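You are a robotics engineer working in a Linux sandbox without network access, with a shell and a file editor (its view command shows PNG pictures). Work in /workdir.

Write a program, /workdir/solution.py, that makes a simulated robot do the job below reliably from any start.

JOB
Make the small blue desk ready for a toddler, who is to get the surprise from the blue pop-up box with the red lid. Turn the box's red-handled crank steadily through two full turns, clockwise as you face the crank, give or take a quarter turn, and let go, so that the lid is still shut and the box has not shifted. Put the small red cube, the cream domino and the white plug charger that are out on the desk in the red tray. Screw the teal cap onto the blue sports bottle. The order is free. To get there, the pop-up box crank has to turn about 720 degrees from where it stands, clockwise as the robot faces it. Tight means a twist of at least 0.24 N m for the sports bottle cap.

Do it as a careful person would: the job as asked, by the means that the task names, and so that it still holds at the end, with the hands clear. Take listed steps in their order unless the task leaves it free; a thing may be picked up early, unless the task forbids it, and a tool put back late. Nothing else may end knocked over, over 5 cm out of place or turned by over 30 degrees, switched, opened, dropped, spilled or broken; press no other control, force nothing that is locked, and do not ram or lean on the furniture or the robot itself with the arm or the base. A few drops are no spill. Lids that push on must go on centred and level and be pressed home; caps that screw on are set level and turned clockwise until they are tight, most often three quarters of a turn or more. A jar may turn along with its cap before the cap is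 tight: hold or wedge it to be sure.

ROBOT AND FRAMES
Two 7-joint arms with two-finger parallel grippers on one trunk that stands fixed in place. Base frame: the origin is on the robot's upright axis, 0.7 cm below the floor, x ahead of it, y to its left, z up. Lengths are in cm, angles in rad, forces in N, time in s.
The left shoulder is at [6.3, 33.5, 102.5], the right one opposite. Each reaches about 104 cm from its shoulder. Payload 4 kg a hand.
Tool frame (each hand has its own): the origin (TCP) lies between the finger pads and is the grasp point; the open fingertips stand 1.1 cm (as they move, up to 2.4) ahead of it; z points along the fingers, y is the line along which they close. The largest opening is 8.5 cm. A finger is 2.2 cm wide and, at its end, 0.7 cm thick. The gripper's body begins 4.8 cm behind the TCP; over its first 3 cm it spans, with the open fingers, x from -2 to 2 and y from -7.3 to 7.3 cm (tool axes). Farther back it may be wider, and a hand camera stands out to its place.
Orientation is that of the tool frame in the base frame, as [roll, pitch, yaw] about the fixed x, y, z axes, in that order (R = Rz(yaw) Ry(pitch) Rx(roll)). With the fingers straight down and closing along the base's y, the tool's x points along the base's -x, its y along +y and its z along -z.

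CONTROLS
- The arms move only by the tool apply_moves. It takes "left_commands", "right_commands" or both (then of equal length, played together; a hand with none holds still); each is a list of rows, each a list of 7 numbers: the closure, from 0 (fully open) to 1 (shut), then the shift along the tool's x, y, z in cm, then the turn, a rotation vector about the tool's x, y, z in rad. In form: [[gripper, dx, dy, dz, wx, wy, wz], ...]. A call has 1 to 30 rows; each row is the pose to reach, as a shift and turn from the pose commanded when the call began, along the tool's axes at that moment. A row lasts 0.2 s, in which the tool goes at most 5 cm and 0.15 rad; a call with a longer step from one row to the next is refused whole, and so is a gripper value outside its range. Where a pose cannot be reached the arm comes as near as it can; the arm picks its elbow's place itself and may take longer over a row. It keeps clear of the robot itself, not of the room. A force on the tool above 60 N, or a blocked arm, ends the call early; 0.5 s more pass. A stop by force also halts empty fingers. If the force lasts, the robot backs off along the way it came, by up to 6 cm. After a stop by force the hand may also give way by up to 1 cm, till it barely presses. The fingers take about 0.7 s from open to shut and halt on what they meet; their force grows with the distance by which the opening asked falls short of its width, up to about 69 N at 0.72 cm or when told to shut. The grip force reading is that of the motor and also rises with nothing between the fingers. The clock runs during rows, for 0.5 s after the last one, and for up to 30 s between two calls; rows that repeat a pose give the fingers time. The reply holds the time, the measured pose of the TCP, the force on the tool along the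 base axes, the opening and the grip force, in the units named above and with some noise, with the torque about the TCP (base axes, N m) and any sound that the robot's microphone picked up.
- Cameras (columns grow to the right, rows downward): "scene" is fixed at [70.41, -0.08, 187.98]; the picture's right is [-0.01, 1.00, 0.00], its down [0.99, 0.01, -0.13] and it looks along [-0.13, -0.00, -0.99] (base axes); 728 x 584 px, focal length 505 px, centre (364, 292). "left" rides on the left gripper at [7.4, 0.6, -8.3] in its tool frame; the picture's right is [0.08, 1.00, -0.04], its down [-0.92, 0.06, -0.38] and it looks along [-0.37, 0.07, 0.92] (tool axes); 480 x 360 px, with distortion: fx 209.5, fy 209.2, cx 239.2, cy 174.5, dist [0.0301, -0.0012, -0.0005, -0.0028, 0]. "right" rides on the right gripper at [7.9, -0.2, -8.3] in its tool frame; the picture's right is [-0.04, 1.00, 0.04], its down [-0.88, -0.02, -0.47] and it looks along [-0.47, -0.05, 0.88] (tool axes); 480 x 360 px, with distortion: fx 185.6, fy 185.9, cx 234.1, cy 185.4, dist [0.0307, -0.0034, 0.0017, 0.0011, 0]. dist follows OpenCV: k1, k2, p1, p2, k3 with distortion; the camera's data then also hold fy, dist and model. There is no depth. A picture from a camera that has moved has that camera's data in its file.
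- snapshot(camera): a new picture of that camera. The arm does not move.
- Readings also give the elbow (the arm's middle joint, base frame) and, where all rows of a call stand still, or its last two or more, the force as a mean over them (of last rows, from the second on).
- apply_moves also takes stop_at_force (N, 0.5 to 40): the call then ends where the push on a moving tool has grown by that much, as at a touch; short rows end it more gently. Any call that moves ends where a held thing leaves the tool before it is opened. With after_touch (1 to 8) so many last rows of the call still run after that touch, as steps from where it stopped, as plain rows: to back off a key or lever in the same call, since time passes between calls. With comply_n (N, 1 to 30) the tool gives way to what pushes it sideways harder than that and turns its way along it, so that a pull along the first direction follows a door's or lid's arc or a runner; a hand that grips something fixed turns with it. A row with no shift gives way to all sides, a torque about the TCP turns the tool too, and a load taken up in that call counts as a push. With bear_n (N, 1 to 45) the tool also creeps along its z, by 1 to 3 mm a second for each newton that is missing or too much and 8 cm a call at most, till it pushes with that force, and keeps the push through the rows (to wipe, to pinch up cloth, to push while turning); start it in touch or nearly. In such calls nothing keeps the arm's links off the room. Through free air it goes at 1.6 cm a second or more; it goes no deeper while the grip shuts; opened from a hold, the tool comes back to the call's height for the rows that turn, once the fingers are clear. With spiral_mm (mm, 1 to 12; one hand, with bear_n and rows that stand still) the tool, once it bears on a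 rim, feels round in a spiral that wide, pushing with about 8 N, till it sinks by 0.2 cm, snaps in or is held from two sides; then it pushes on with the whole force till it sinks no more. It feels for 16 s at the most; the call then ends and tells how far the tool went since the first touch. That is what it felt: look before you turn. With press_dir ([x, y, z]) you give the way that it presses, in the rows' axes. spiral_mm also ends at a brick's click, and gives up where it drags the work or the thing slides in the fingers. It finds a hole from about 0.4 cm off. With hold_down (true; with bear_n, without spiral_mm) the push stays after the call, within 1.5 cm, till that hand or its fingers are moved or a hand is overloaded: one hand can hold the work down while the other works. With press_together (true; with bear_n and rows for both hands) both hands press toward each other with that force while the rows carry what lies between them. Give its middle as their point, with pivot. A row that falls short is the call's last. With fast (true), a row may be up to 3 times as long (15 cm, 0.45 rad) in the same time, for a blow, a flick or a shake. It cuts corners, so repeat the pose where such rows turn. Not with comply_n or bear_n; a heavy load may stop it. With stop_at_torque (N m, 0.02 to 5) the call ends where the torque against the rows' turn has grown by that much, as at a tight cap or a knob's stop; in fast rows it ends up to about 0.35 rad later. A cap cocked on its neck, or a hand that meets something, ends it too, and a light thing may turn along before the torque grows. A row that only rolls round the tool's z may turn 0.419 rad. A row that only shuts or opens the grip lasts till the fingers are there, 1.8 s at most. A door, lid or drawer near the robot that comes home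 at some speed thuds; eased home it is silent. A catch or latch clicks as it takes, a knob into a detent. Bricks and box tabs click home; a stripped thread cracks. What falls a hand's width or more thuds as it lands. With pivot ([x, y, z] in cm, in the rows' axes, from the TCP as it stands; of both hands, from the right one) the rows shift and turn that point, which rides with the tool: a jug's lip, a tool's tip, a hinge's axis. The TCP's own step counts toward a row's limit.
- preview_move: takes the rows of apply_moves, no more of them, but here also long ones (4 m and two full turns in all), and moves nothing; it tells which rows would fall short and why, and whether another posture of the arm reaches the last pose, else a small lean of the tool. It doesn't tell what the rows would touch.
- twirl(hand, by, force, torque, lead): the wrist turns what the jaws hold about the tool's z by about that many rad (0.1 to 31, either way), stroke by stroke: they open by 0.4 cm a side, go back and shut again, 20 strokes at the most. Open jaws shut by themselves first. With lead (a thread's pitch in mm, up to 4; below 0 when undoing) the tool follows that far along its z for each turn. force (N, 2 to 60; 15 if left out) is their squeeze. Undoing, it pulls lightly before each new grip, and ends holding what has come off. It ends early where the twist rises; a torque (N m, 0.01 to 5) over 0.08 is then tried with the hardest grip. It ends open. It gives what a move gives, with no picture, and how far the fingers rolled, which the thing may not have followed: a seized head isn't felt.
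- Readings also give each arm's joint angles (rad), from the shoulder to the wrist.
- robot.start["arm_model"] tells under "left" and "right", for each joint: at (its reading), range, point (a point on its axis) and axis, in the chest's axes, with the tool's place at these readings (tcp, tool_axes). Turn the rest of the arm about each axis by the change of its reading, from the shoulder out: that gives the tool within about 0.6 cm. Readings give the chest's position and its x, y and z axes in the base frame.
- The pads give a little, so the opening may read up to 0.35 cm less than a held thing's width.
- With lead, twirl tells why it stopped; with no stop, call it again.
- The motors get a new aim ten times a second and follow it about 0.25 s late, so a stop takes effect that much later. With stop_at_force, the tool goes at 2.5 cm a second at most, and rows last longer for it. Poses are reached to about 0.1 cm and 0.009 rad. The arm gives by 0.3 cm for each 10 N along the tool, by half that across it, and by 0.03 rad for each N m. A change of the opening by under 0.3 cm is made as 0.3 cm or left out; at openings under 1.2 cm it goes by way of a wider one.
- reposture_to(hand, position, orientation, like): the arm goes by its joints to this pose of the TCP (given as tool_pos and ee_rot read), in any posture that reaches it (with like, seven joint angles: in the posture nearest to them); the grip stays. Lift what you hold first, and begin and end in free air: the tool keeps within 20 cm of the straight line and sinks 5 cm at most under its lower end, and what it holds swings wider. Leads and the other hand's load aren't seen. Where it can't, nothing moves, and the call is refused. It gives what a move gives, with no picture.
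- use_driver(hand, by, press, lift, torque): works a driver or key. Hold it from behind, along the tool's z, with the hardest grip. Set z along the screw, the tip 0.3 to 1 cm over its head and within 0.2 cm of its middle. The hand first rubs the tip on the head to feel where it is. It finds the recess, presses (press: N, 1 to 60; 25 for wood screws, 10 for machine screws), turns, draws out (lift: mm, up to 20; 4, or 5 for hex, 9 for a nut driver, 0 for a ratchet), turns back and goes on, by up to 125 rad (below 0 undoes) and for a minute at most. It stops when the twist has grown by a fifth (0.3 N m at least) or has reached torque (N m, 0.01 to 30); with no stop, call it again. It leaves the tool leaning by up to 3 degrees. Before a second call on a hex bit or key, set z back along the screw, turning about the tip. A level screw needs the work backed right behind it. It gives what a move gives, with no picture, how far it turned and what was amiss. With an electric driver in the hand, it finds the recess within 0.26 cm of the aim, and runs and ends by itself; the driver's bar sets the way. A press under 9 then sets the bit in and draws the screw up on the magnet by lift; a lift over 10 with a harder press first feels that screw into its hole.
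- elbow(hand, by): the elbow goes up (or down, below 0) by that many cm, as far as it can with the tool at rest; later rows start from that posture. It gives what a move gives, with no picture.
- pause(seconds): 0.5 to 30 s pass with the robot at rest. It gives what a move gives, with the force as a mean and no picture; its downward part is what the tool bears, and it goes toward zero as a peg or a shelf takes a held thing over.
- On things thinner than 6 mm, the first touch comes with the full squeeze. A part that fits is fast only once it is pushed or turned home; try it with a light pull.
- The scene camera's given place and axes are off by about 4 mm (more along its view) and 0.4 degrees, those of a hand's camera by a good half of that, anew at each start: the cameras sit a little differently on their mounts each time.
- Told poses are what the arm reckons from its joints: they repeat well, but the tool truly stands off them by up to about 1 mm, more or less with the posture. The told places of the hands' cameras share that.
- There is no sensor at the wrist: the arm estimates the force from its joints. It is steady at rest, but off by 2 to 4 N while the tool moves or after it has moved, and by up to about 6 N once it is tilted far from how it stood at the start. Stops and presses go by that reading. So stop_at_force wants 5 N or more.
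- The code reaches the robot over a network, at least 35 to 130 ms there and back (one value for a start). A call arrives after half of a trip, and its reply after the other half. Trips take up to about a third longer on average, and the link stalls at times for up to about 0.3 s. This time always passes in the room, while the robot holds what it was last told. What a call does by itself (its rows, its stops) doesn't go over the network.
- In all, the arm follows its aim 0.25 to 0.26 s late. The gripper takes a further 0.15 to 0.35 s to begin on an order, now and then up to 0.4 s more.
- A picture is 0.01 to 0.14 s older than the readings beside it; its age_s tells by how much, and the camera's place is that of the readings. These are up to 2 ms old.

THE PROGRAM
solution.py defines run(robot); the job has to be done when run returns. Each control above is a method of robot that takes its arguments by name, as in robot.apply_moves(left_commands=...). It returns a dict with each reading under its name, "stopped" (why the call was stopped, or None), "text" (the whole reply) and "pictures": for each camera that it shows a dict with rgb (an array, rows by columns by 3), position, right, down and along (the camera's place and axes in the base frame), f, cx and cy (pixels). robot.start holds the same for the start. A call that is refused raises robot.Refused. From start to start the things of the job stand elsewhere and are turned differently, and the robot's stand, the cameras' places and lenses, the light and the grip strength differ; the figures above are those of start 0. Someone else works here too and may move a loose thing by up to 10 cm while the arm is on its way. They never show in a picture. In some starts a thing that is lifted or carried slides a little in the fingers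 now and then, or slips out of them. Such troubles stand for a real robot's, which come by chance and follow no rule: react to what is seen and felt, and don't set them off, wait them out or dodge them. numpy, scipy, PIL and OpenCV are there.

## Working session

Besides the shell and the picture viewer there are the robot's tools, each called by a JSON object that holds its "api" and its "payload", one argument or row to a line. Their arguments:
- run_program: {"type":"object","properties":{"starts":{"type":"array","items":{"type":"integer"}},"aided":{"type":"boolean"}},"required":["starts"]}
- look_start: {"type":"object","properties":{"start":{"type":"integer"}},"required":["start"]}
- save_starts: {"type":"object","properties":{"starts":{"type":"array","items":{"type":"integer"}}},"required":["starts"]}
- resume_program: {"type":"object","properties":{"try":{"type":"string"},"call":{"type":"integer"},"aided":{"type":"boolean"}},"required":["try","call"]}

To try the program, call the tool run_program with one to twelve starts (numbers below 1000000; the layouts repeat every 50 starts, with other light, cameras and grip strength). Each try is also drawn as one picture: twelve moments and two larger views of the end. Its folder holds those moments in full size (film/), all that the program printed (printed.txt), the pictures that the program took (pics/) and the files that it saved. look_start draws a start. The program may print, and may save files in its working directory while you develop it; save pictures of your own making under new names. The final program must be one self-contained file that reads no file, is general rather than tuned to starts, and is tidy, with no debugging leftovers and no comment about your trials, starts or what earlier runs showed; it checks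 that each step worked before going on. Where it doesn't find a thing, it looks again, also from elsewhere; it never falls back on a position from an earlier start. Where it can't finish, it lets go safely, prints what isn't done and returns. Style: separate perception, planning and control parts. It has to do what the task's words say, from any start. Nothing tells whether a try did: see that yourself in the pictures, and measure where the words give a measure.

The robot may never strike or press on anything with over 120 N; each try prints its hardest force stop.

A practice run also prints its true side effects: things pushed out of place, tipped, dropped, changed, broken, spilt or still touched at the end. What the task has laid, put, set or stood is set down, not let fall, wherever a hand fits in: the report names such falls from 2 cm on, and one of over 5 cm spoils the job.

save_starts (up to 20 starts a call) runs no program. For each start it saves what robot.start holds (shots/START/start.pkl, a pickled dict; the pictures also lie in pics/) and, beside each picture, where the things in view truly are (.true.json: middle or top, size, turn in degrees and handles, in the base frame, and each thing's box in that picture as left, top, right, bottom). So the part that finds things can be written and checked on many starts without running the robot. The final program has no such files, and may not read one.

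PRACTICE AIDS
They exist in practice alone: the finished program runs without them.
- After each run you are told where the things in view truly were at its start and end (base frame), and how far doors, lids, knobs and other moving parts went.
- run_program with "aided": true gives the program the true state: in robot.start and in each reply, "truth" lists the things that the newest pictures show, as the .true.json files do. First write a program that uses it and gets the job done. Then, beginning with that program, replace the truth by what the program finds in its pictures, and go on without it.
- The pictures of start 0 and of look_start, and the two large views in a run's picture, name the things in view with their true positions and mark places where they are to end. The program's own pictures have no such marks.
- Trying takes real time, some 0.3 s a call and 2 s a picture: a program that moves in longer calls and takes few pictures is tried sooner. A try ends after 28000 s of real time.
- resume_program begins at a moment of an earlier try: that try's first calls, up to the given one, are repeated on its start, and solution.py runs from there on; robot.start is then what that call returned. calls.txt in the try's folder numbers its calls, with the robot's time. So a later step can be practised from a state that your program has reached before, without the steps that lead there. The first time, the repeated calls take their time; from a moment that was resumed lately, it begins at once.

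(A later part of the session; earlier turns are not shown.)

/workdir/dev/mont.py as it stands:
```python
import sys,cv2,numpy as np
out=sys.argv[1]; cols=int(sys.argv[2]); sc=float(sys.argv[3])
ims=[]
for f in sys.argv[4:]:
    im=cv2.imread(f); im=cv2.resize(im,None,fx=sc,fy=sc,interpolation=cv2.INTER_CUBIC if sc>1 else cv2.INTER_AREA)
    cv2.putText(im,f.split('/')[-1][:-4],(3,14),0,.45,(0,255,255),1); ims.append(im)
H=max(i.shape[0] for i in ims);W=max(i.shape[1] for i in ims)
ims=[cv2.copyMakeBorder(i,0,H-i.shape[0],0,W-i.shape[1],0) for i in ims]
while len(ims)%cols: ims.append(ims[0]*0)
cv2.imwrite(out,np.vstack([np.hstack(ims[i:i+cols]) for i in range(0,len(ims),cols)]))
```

{"api": "run_program", "payload": {
  "starts": [1,2,53,4,56,8,60,63,14,65,66,68],
  "aided": true
}}

```text
start 1: the program ran to its end; ended at 18 s after 6 calls; force stops 0; side effects: none; picture: runs/011_start1/film.png
truly, at the start (base frame, cm): pop-up box crank middle [52.3, 17.8, 75.9], turned to 0.0 degrees (shut 0.0, open 360.0); cube block middle [81.6, 26.9, 68.3], turned 119.0 degrees; domino tray middle [64.8, 34.7, 68.0], turned -152.0 degrees; domino middle [60.0, 55.8, 67.2], turned 143.0 degrees; domino tray top [64.8, 34.7, 67.2], turned -152.0 degrees; plug charger middle [52.8, 52.9, 68.0], turned -26.0 degrees; sports bottle middle [85.1, 4.9, 78.9], turned 47.0 degrees; pop-up box lid middle [60.7, 18.6, 79.4], turned to 0.5 degrees (shut 0.0, open 115.0); sports bottle cap middle [59.3, -0.7, 69.4], turned -86.0 degrees; pop-up box middle [60.7, 18.4, 73.0], turned -176.0 degrees
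truly, at the end (base frame, cm): pop-up box crank middle [52.3, 17.8, 75.9], turned to 0.0 degrees (shut 0.0, open 360.0); cube block middle [81.6, 26.9, 68.3], turned 119.0 degrees; domino tray middle [64.8, 34.7, 68.0], turned -152.0 degrees; domino middle [60.0, 55.8, 67.2], turned 143.0 degrees; domino tray top [64.8, 34.7, 67.2], turned -152.0 degrees; plug charger middle [52.8, 52.9, 68.0], turned -26.0 degrees; sports bottle middle [85.1, 4.9, 78.9], turned 47.0 degrees
truly, parts that move: pop-up box crank turns from 0 (shut) to 360 (open) degrees: 0 at the start, 0 to 0 on the way, 0 at the end; pop-up box lid turns from 0 (shut) to 115 (open) degrees: 0.5 at the start, 0.5 to 0.5 on the way, 0.5 at the end

start 2: the program ran to its end; ended at 12 s after 6 calls; force stops 0; side effects: none; picture: runs/011_start2/film.png
truly, at the start (base frame, cm): pop-up box crank middle [49.1, -21.7, 85.7], turned to 0.0 degrees (shut 0.0, open 360.0); cube block middle [73.4, -4.1, 77.1], turned -28.0 degrees; domino tray middle [56.1, 7.6, 76.9], turned 80.0 degrees; domino middle [66.6, 13.9, 76.0], turned 6.0 degrees; domino tray top [56.1, 7.6, 76.0], turned 80.0 degrees; plug charger middle [63.9, -9.3, 76.8], turned 175.0 degrees; sports bottle middle [65.3, -52.4, 88.0], turned 175.0 degrees; pop-up box lid middle [58.5, -22.3, 89.5], turned to 0.5 degrees (shut 0.0, open 115.0); pop-up box middle [58.5, -22.5, 82.4], turned 175.0 degrees; sports bottle cap middle [53.6, -43.3, 78.2], turned -95.0 degrees
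truly, at the end (base frame, cm): pop-up box crank middle [49.1, -21.7, 85.7], turned to 0.0 degrees (shut 0.0, open 360.0); cube block middle [73.4, -4.1, 77.1], turned -28.0 degrees; domino tray middle [56.1, 7.6, 76.9], turned 80.0 degrees; domino middle [66.6, 13.9, 76.0], turned 6.0 degrees; domino tray top [56.1, 7.6, 76.0], turned 80.0 degrees; plug charger middle [63.9, -9.3, 76.8], turned 175.0 degrees; sports bottle middle [65.3, -52.4, 88.0], turned 175.0 degrees; pop-up box lid middle [58.5, -22.3, 89.5], turned to 0.5 degrees (shut 0.0, open 115.0); sports bottle cap middle [53.6, -43.3, 78.2], turned -95.0 degrees; pop-up box middle [58.5, -22.5, 82.4], turned 175.0 degrees
truly, parts that move: pop-up box crank turns from 0 (shut) to 360 (open) degrees: 0 at the start, 0 to 0 on the way, 0 at the end; pop-up box lid turns from 0 (shut) to 115 (open) degrees: 0.5 at the start, 0.5 to 0.5 on the way, 0.5 at the end

start 53: the program ran to its end; ended at 9 s after 6 calls; force stops 0; side effects: none; picture: runs/011_start53/film.png
truly, at the start (base frame, cm): pop-up box crank middle [46.8, -0.9, 77.7], turned to 0.0 degrees (shut 0.0, open 360.0); cube block middle [58.5, 9.4, 69.8], turned 169.0 degrees; domino tray middle [53.8, 24.7, 69.6], turned 151.0 degrees; domino middle [53.9, 13.5, 68.8], turned 91.0 degrees; domino tray top [53.8, 24.7, 68.8], turned 151.0 degrees; plug charger middle [58.9, 37.5, 69.5], turned -97.0 degrees; sports bottle middle [84.1, -25.3, 80.2], turned 74.0 degrees; pop-up box lid middle [55.4, -1.5, 81.2], turned to 0.5 degrees (shut 0.0, open 115.0); sports bottle cap middle [50.8, -20.7, 70.9], turned -95.0 degrees; pop-up box middle [55.4, -1.7, 74.6], turned 175.0 degrees
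truly, at the end (base frame, cm): pop-up box crank middle [46.8, -0.9, 77.7], turned to 0.0 degrees (shut 0.0, open 360.0); cube block middle [58.5, 9.4, 69.8], turned 169.0 degrees; domino tray middle [53.8, 24.7, 69.6], turned 151.0 degrees; domino middle [53.9, 13.5, 68.8], turned 91.0 degrees; domino tray top [53.8, 24.7, 68.8], turned 151.0 degrees; plug charger middle [58.9, 37.5, 69.5], turned -97.0 degrees; sports bottle middle [84.1, -25.3, 80.2], turned 74.0 degrees
truly, parts that move: pop-up box crank turns from 0 (shut) to 360 (open) degrees: 0 at the start, 0 to 0 on the way, 0 at the end; pop-up box lid turns from 0 (shut) to 115 (open) degrees: 0.5 at the start, 0.5 to 0.5 on the way, 0.5 at the end

start 4: the program ran to its end; ended at 11 s after 6 calls; force stops 0; side effects: none; picture: runs/011_start4/film.png
truly, at the start (base frame, cm): pop-up box crank middle [44.8, -21.7, 87.6], turned to 0.0 degrees (shut 0.0, open 360.0); cube block middle [84.5, -28.4, 78.8], turned -88.0 degrees; domino tray middle [60.7, 2.2, 78.6], turned -141.0 degrees; domino middle [66.1, 17.8, 77.6], turned 135.0 degrees; domino tray top [60.7, 2.2, 77.6], turned -141.0 degrees; plug charger middle [50.3, 18.2, 78.5], turned -132.0 degrees; sports bottle middle [66.5, -39.3, 91.1], turned 128.0 degrees; pop-up box lid middle [54.5, -22.3, 91.6], turned to 0.5 degrees (shut 0.0, open 115.0); pop-up box middle [54.5, -22.5, 84.2], turned 175.0 degrees
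truly, at the end (base frame, cm): pop-up box crank middle [44.8, -21.7, 87.6], turned to 0.0 degrees (shut 0.0, open 360.0); cube block middle [84.5, -28.4, 78.8], turned -88.0 degrees; domino tray middle [60.7, 2.2, 78.6], turned -141.0 degrees; domino middle [66.1, 17.8, 77.6], turned 135.0 degrees; domino tray top [60.7, 2.2, 77.6], turned -141.0 degrees; plug charger middle [50.3, 18.2, 78.5], turned -132.0 degrees; sports bottle middle [66.5, -39.3, 91.1], turned 128.0 degrees; pop-up box lid middle [54.5, -22.3, 91.6], turned to 0.5 degrees (shut 0.0, open 115.0); sports bottle cap middle [49.3, -44.0, 80.1], turned -95.0 degrees; pop-up box middle [54.5, -22.5, 84.2], turned 175.0 degrees
truly, parts that move: pop-up box crank turns from 0 (shut) to 360 (open) degrees: 0 at the start, 0 to 0 on the way, 0 at the end; pop-up box lid turns from 0 (shut) to 115 (open) degrees: 0.5 at the start, 0.5 to 0.5 on the way, 0.5 at the end

start 56: the program ran to its end; ended at 13 s after 6 calls; force stops 0; side effects: none; picture: runs/011_start56/film.png
truly, at the start (base frame, cm): pop-up box crank middle [55.7, 12.4, 76.0], turned to 0.0 degrees (shut 0.0, open 360.0); cube block middle [77.8, 19.9, 68.3], turned 28.0 degrees; domino tray middle [63.3, 37.7, 68.1], turned 136.0 degrees; domino middle [66.8, 47.1, 67.3], turned -9.0 degrees; domino tray top [63.3, 37.7, 67.3], turned 136.0 degrees; plug charger middle [53.9, 47.2, 68.0], turned 55.0 degrees; sports bottle middle [84.7, -10.4, 78.7], turned 171.0 degrees; pop-up box lid middle [64.1, 13.3, 79.4], turned to 0.5 degrees (shut 0.0, open 115.0); sports bottle cap middle [62.9, -5.9, 69.4], turned -85.0 degrees
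truly, at the end (base frame, cm): pop-up box crank middle [55.7, 12.4, 76.0], turned to 0.0 degrees (shut 0.0, open 360.0); cube block middle [77.8, 19.9, 68.3], turned 28.0 degrees; domino tray middle [63.3, 37.7, 68.1], turned 136.0 degrees; domino middle [66.8, 47.1, 67.3], turned -9.0 degrees; domino tray top [63.3, 37.7, 67.3], turned 136.0 degrees; plug charger middle [53.9, 47.2, 68.0], turned 55.0 degrees; sports bottle middle [84.7, -10.4, 78.7], turned 171.0 degrees
truly, parts that move: pop-up box crank turns from 0 (shut) to 360 (open) degrees: 0 at the start, 0 to 0 on the way, 0 at the end; pop-up box lid turns from 0 (shut) to 115 (open) degrees: 0.5 at the start, 0.5 to 0.5 on the way, 0.5 at the end

start 8: the program ran to its end; ended at 11 s after 6 calls; force stops 0; side effects: none; picture: runs/011_start8/film.png
truly, at the start (base frame, cm): pop-up box crank middle [48.9, -19.7, 86.9], turned to 0.0 degrees (shut 0.0, open 360.0); cube block middle [61.8, -3.6, 78.2], turned 5.0 degrees; domino tray middle [78.2, -8.7, 77.9], turned 151.0 degrees; domino middle [66.3, 18.1, 77.0], turned -115.0 degrees; domino tray top [78.2, -8.7, 77.0], turned 151.0 degrees; plug charger middle [58.2, 18.7, 77.9], turned 104.0 degrees; sports bottle middle [87.5, -45.0, 90.3], turned -44.0 degrees; pop-up box lid middle [58.6, -19.4, 90.9], turned to 0.5 degrees (shut 0.0, open 115.0); pop-up box middle [58.6, -19.6, 83.5], turned -179.0 degrees
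truly, at the end (base frame, cm): pop-up box crank middle [48.9, -19.7, 86.9], turned to 0.0 degrees (shut 0.0, open 360.0); cube block middle [61.8, -3.6, 78.2], turned 5.0 degrees; domino tray middle [78.2, -8.7, 77.9], turned 151.0 degrees; domino middle [66.3, 18.1, 77.0], turned -115.0 degrees; domino tray top [78.2, -8.7, 77.0], turned 151.0 degrees; plug charger middle [58.2, 18.7, 77.9], turned 104.0 degrees; sports bottle middle [87.5, -45.0, 90.3], turned -44.0 degrees; pop-up box lid middle [58.6, -19.4, 90.9], turned to 0.5 degrees (shut 0.0, open 115.0); sports bottle cap middle [55.6, -41.3, 79.5], turned -89.0 degrees; pop-up box middle [58.6, -19.6, 83.5], turned -179.0 degrees
truly, parts that move: pop-up box crank turns from 0 (shut) to 360 (open) degrees: 0 at the start, 0 to 0 on the way, 0 at the end; pop-up box lid turns from 0 (shut) to 115 (open) degrees: 0.5 at the start, 0.5 to 0.5 on the way, 0.5 at the end

start 60: the program ran to its end; ended at 8 s after 6 calls; force stops 0; side effects: none; picture: runs/011_start60/film.png
truly, at the start (base frame, cm): pop-up box crank middle [50.9, 0.3, 76.7], turned to 0.0 degrees (shut 0.0, open 360.0); cube block middle [64.2, 33.4, 69.0], turned -140.0 degrees; domino tray middle [55.5, 19.3, 68.7], turned 96.0 degrees; domino middle [70.1, 27.2, 68.0], turned -53.0 degrees; domino tray top [55.5, 19.3, 68.0], turned 96.0 degrees; plug charger middle [51.6, 36.6, 68.7], turned 82.0 degrees; sports bottle middle [90.6, -22.7, 78.8], turned 32.0 degrees; pop-up box lid middle [59.4, 0.7, 80.2], turned to 0.5 degrees (shut 0.0, open 115.0); pop-up box middle [59.4, 0.6, 73.7], turned -179.0 degrees; sports bottle cap middle [57.1, -18.5, 70.0], turned -89.0 degrees
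truly, at the end (base frame, cm): pop-up box crank middle [50.9, 0.3, 76.7], turned to 0.0 degrees (shut 0.0, open 360.0); cube block middle [64.2, 33.4, 69.0], turned -140.0 degrees; domino tray middle [55.5, 19.3, 68.7], turned 96.0 degrees; domino middle [70.1, 27.2, 68.0], turned -53.0 degrees; domino tray top [55.5, 19.3, 68.0], turned 96.0 degrees; plug charger middle [51.6, 36.6, 68.7], turned 82.0 degrees; sports bottle middle [90.6, -22.7, 78.8], turned 32.0 degrees
truly, parts that move: pop-up box crank turns from 0 (shut) to 360 (open) degrees: 0 at the start, 0 to 0 on the way, 0 at the end; pop-up box lid turns from 0 (shut) to 115 (open) degrees: 0.5 at the start, 0.5 to 0.5 on the way, 0.5 at the end

start 63: the program ran to its end; ended at 11 s after 6 calls; force stops 0; side effects: none; picture: runs/011_start63/film.png
truly, at the start (base frame, cm): pop-up box crank middle [52.2, -30.1, 87.9], turned to 0.0 degrees (shut 0.0, open 360.0); cube block middle [74.6, -40.6, 79.2], turned 84.0 degrees; domino tray middle [71.2, 3.0, 78.9], turned -93.0 degrees; domino middle [62.0, -18.4, 78.0], turned 87.0 degrees; domino tray top [71.2, 3.0, 78.0], turned -93.0 degrees; plug charger middle [57.8, 14.4, 78.8], turned 111.0 degrees; sports bottle middle [88.5, -40.3, 91.3], turned 3.0 degrees; pop-up box lid middle [61.9, -30.2, 91.9], turned to 0.5 degrees (shut 0.0, open 115.0)
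truly, at the end (base frame, cm): pop-up box crank middle [52.2, -30.1, 87.9], turned to 0.0 degrees (shut 0.0, open 360.0); cube block middle [74.6, -40.6, 79.2], turned 84.0 degrees; domino tray middle [71.2, 3.0, 78.9], turned -93.0 degrees; domino middle [62.0, -18.4, 78.0], turned 87.0 degrees; domino tray top [71.2, 3.0, 78.0], turned -93.0 degrees; plug charger middle [57.8, 14.4, 78.8], turned 111.0 degrees; sports bottle middle [88.5, -40.3, 91.3], turned 3.0 degrees; pop-up box lid middle [61.9, -30.2, 91.9], turned to 0.5 degrees (shut 0.0, open 115.0); pop-up box middle [61.9, -30.4, 84.5], turned 178.0 degrees; sports bottle cap middle [58.0, -52.0, 80.4], turned -92.0 degrees
truly, parts that move: pop-up box crank turns from 0 (shut) to 360 (open) degrees: 0 at the start, 0 to 0 on the way, 0 at the end; pop-up box lid turns from 0 (shut) to 115 (open) degrees: 0.5 at the start, 0.5 to 0.5 on the way, 0.5 at the end

start 14: the program ran to its end; ended at 18 s after 6 calls; force stops 0; side effects: none; picture: runs/011_start14/film.png
truly, at the start (base frame, cm): pop-up box crank middle [48.8, -26.3, 76.6], turned to 0.0 degrees (shut 0.0, open 360.0); cube block middle [61.9, -16.6, 68.9], turned 88.0 degrees; domino tray middle [54.6, -10.2, 68.7], turned 92.0 degrees; domino middle [67.4, -3.6, 68.0], turned 176.0 degrees; domino tray top [54.6, -10.2, 68.0], turned 92.0 degrees; plug charger middle [67.4, 3.5, 68.7], turned -174.0 degrees; sports bottle middle [77.9, -50.7, 79.2], turned 78.0 degrees; pop-up box lid middle [57.2, -26.9, 80.1], turned to 0.5 degrees (shut 0.0, open 115.0); sports bottle cap middle [52.6, -45.6, 70.0], turned -96.0 degrees; pop-up box middle [57.2, -27.1, 73.7], turned 174.0 degrees
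truly, at the end (base frame, cm): pop-up box crank middle [48.8, -26.3, 76.6], turned to 0.0 degrees (shut 0.0, open 360.0); cube block middle [61.9, -16.6, 68.9], turned 88.0 degrees; domino tray middle [54.6, -10.2, 68.7], turned 92.0 degrees; domino middle [67.4, -3.6, 68.0], turned 176.0 degrees; domino tray top [54.6, -10.2, 68.0], turned 92.0 degrees; plug charger middle [67.4, 3.5, 68.7], turned -174.0 degrees; sports bottle middle [77.9, -50.7, 79.2], turned 78.0 degrees; pop-up box lid middle [57.2, -26.9, 80.1], turned to 0.5 degrees (shut 0.0, open 115.0)
truly, parts that move: pop-up box crank turns from 0 (shut) to 360 (open) degrees: 0 at the start, 0 to 0 on the way, 0 at the end; pop-up box lid turns from 0 (shut) to 115 (open) degrees: 0.5 at the start, 0.5 to 0.5 on the way, 0.5 at the end

start 65: the program ran to its end; ended at 11 s after 6 calls; force stops 0; side effects: none; picture: runs/011_start65/film.png
truly, at the start (base frame, cm): pop-up box crank middle [52.6, -25.2, 84.9], turned to 0.0 degrees (shut 0.0, open 360.0); cube block middle [68.3, -35.1, 76.2], turned -167.0 degrees; domino tray middle [62.6, -0.4, 76.0], turned 130.0 degrees; domino middle [56.6, 15.9, 75.1], turned -72.0 degrees; domino tray top [62.6, -0.4, 75.1], turned 130.0 degrees; plug charger middle [66.6, 19.5, 75.9], turned -28.0 degrees; sports bottle middle [79.5, -32.3, 87.9], turned 57.0 degrees; pop-up box lid middle [62.1, -24.5, 88.7], turned to 0.5 degrees (shut 0.0, open 115.0)
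truly, at the end (base frame, cm): pop-up box crank middle [52.6, -25.2, 84.9], turned to 0.0 degrees (shut 0.0, open 360.0); cube block middle [68.3, -35.1, 76.2], turned -167.0 degrees; domino tray middle [62.6, -0.4, 76.0], turned 130.0 degrees; domino middle [56.6, 15.9, 75.1], turned -72.0 degrees; domino tray top [62.6, -0.4, 75.1], turned 130.0 degrees; plug charger middle [66.6, 19.5, 75.9], turned -28.0 degrees; sports bottle middle [79.5, -32.3, 87.9], turned 57.0 degrees; pop-up box lid middle [62.1, -24.5, 88.7], turned to 0.5 degrees (shut 0.0, open 115.0)
truly, parts that move: pop-up box crank turns from 0 (shut) to 360 (open) degrees: 0 at the start, 0 to 0 on the way, 0 at the end; pop-up box lid turns from 0 (shut) to 115 (open) degrees: 0.5 at the start, 0.5 to 0.5 on the way, 0.5 at the end

start 66: the program ran to its end; ended at 9 s after 6 calls; force stops 0; side effects: none; picture: runs/011_start66/film.png
truly, at the start (base frame, cm): pop-up box crank middle [50.8, -9.6, 76.4], turned to 0.0 degrees (shut 0.0, open 360.0); cube block middle [78.4, 6.1, 68.6], turned 125.0 degrees; domino tray middle [61.3, 12.7, 68.4], turned -45.0 degrees; domino middle [54.6, 23.6, 67.7], turned -166.0 degrees; domino tray top [61.3, 12.7, 67.7], turned -45.0 degrees; plug charger middle [59.6, 1.4, 68.4], turned -75.0 degrees; sports bottle middle [80.2, -11.2, 78.5], turned -175.0 degrees; pop-up box lid middle [59.2, -9.1, 79.8], turned to 0.5 degrees (shut 0.0, open 115.0); pop-up box middle [59.2, -9.2, 73.4], turned -177.0 degrees; sports bottle cap middle [57.3, -28.3, 69.6], turned -87.0 degrees
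truly, at the end (base frame, cm): pop-up box crank middle [50.8, -9.6, 76.4], turned to 0.0 degrees (shut 0.0, open 360.0); cube block middle [78.4, 6.1, 68.6], turned 125.0 degrees; domino tray middle [61.3, 12.7, 68.4], turned -45.0 degrees; domino middle [54.6, 23.6, 67.7], turned -166.0 degrees; domino tray top [61.3, 12.7, 67.7], turned -45.0 degrees; plug charger middle [59.6, 1.4, 68.4], turned -75.0 degrees; sports bottle middle [80.2, -11.2, 78.5], turned -175.0 degrees
truly, parts that move: pop-up box crank turns from 0 (shut) to 360 (open) degrees: 0 at the start, 0 to 0 on the way, 0 at the end; pop-up box lid turns from 0 (shut) to 115 (open) degrees: 0.5 at the start, 0.5 to 0.5 on the way, 0.5 at the end

start 68: the program ran to its end; ended at 14 s after 6 calls; force stops 0; side effects: none; picture: runs/011_start68/film.png
truly, at the start (base frame, cm): pop-up box crank middle [43.4, -32.3, 86.0], turned to 0.0 degrees (shut 0.0, open 360.0); cube block middle [70.7, -23.5, 77.3], turned -132.0 degrees; domino tray middle [48.4, -9.3, 77.1], turned 125.0 degrees; domino middle [66.1, -8.4, 76.2], turned 134.0 degrees; domino tray top [48.4, -9.3, 76.2], turned 125.0 degrees; plug charger middle [54.9, 9.2, 77.0], turned 45.0 degrees; sports bottle middle [71.2, -40.9, 88.8], turned 167.0 degrees; pop-up box lid middle [53.0, -33.2, 90.0], turned to 0.5 degrees (shut 0.0, open 115.0); pop-up box middle [53.0, -33.4, 82.7], turned 173.0 degrees
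truly, at the end (base frame, cm): pop-up box crank middle [43.4, -32.3, 86.0], turned to 0.0 degrees (shut 0.0, open 360.0); cube block middle [70.7, -23.5, 77.3], turned -132.0 degrees; domino tray middle [48.4, -9.3, 77.1], turned 125.0 degrees; domino middle [66.1, -8.4, 76.2], turned 134.0 degrees; domino tray top [48.4, -9.3, 76.2], turned 125.0 degrees; plug charger middle [54.9, 9.2, 77.0], turned 45.0 degrees; sports bottle middle [71.2, -40.9, 88.8], turned 167.0 degrees; pop-up box lid middle [53.0, -33.2, 90.0], turned to 0.5 degrees (shut 0.0, open 115.0); pop-up box middle [53.0, -33.4, 82.7], turned 173.0 degrees; sports bottle cap middle [47.3, -54.4, 78.5], turned -97.0 degrees
truly, parts that move: pop-up box crank turns from 0 (shut) to 360 (open) degrees: 0 at the start, 0 to 0 on the way, 0 at the end; pop-up box lid turns from 0 (shut) to 115 (open) degrees: 0.5 at the start, 0.5 to 0.5 on the way, 0.5 at the end
```

```bash
cd /workdir; cat runs/011_start1/log.txt runs/011_start68/log.txt; python3 dev/mont.py v/a.png 4 .8 $(for s in 1 2 53 63 14 68; do ls runs/011_start$s/pics/*.png | grep -v 000_ | grep -v scene; done)
```

```text
[-1.08 -0.28  0.    2.07 -0.93  1.34  1.67] [-1.082e+00 -2.670e-01  2.000e-03  2.065e+00 -9.340e-01  1.340e+00
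  1.681e+00] False
[ 0.03 -0.47  0.    2.17 -0.71  0.77  0.96] [ 0.077 -0.461  0.051  2.162 -0.684  0.766  0.955] False
every row is in reach
[-0.21 -0.47  0.    2.17 -0.81  0.91  1.15] [-0.176 -0.464  0.035  2.166 -0.799  0.909  1.154] False
[-1.   -0.33  0.    2.1  -0.93  1.33  1.64] [-1.038 -0.309 -0.023  2.091 -0.941  1.342  1.662] False
every row is in reach
```

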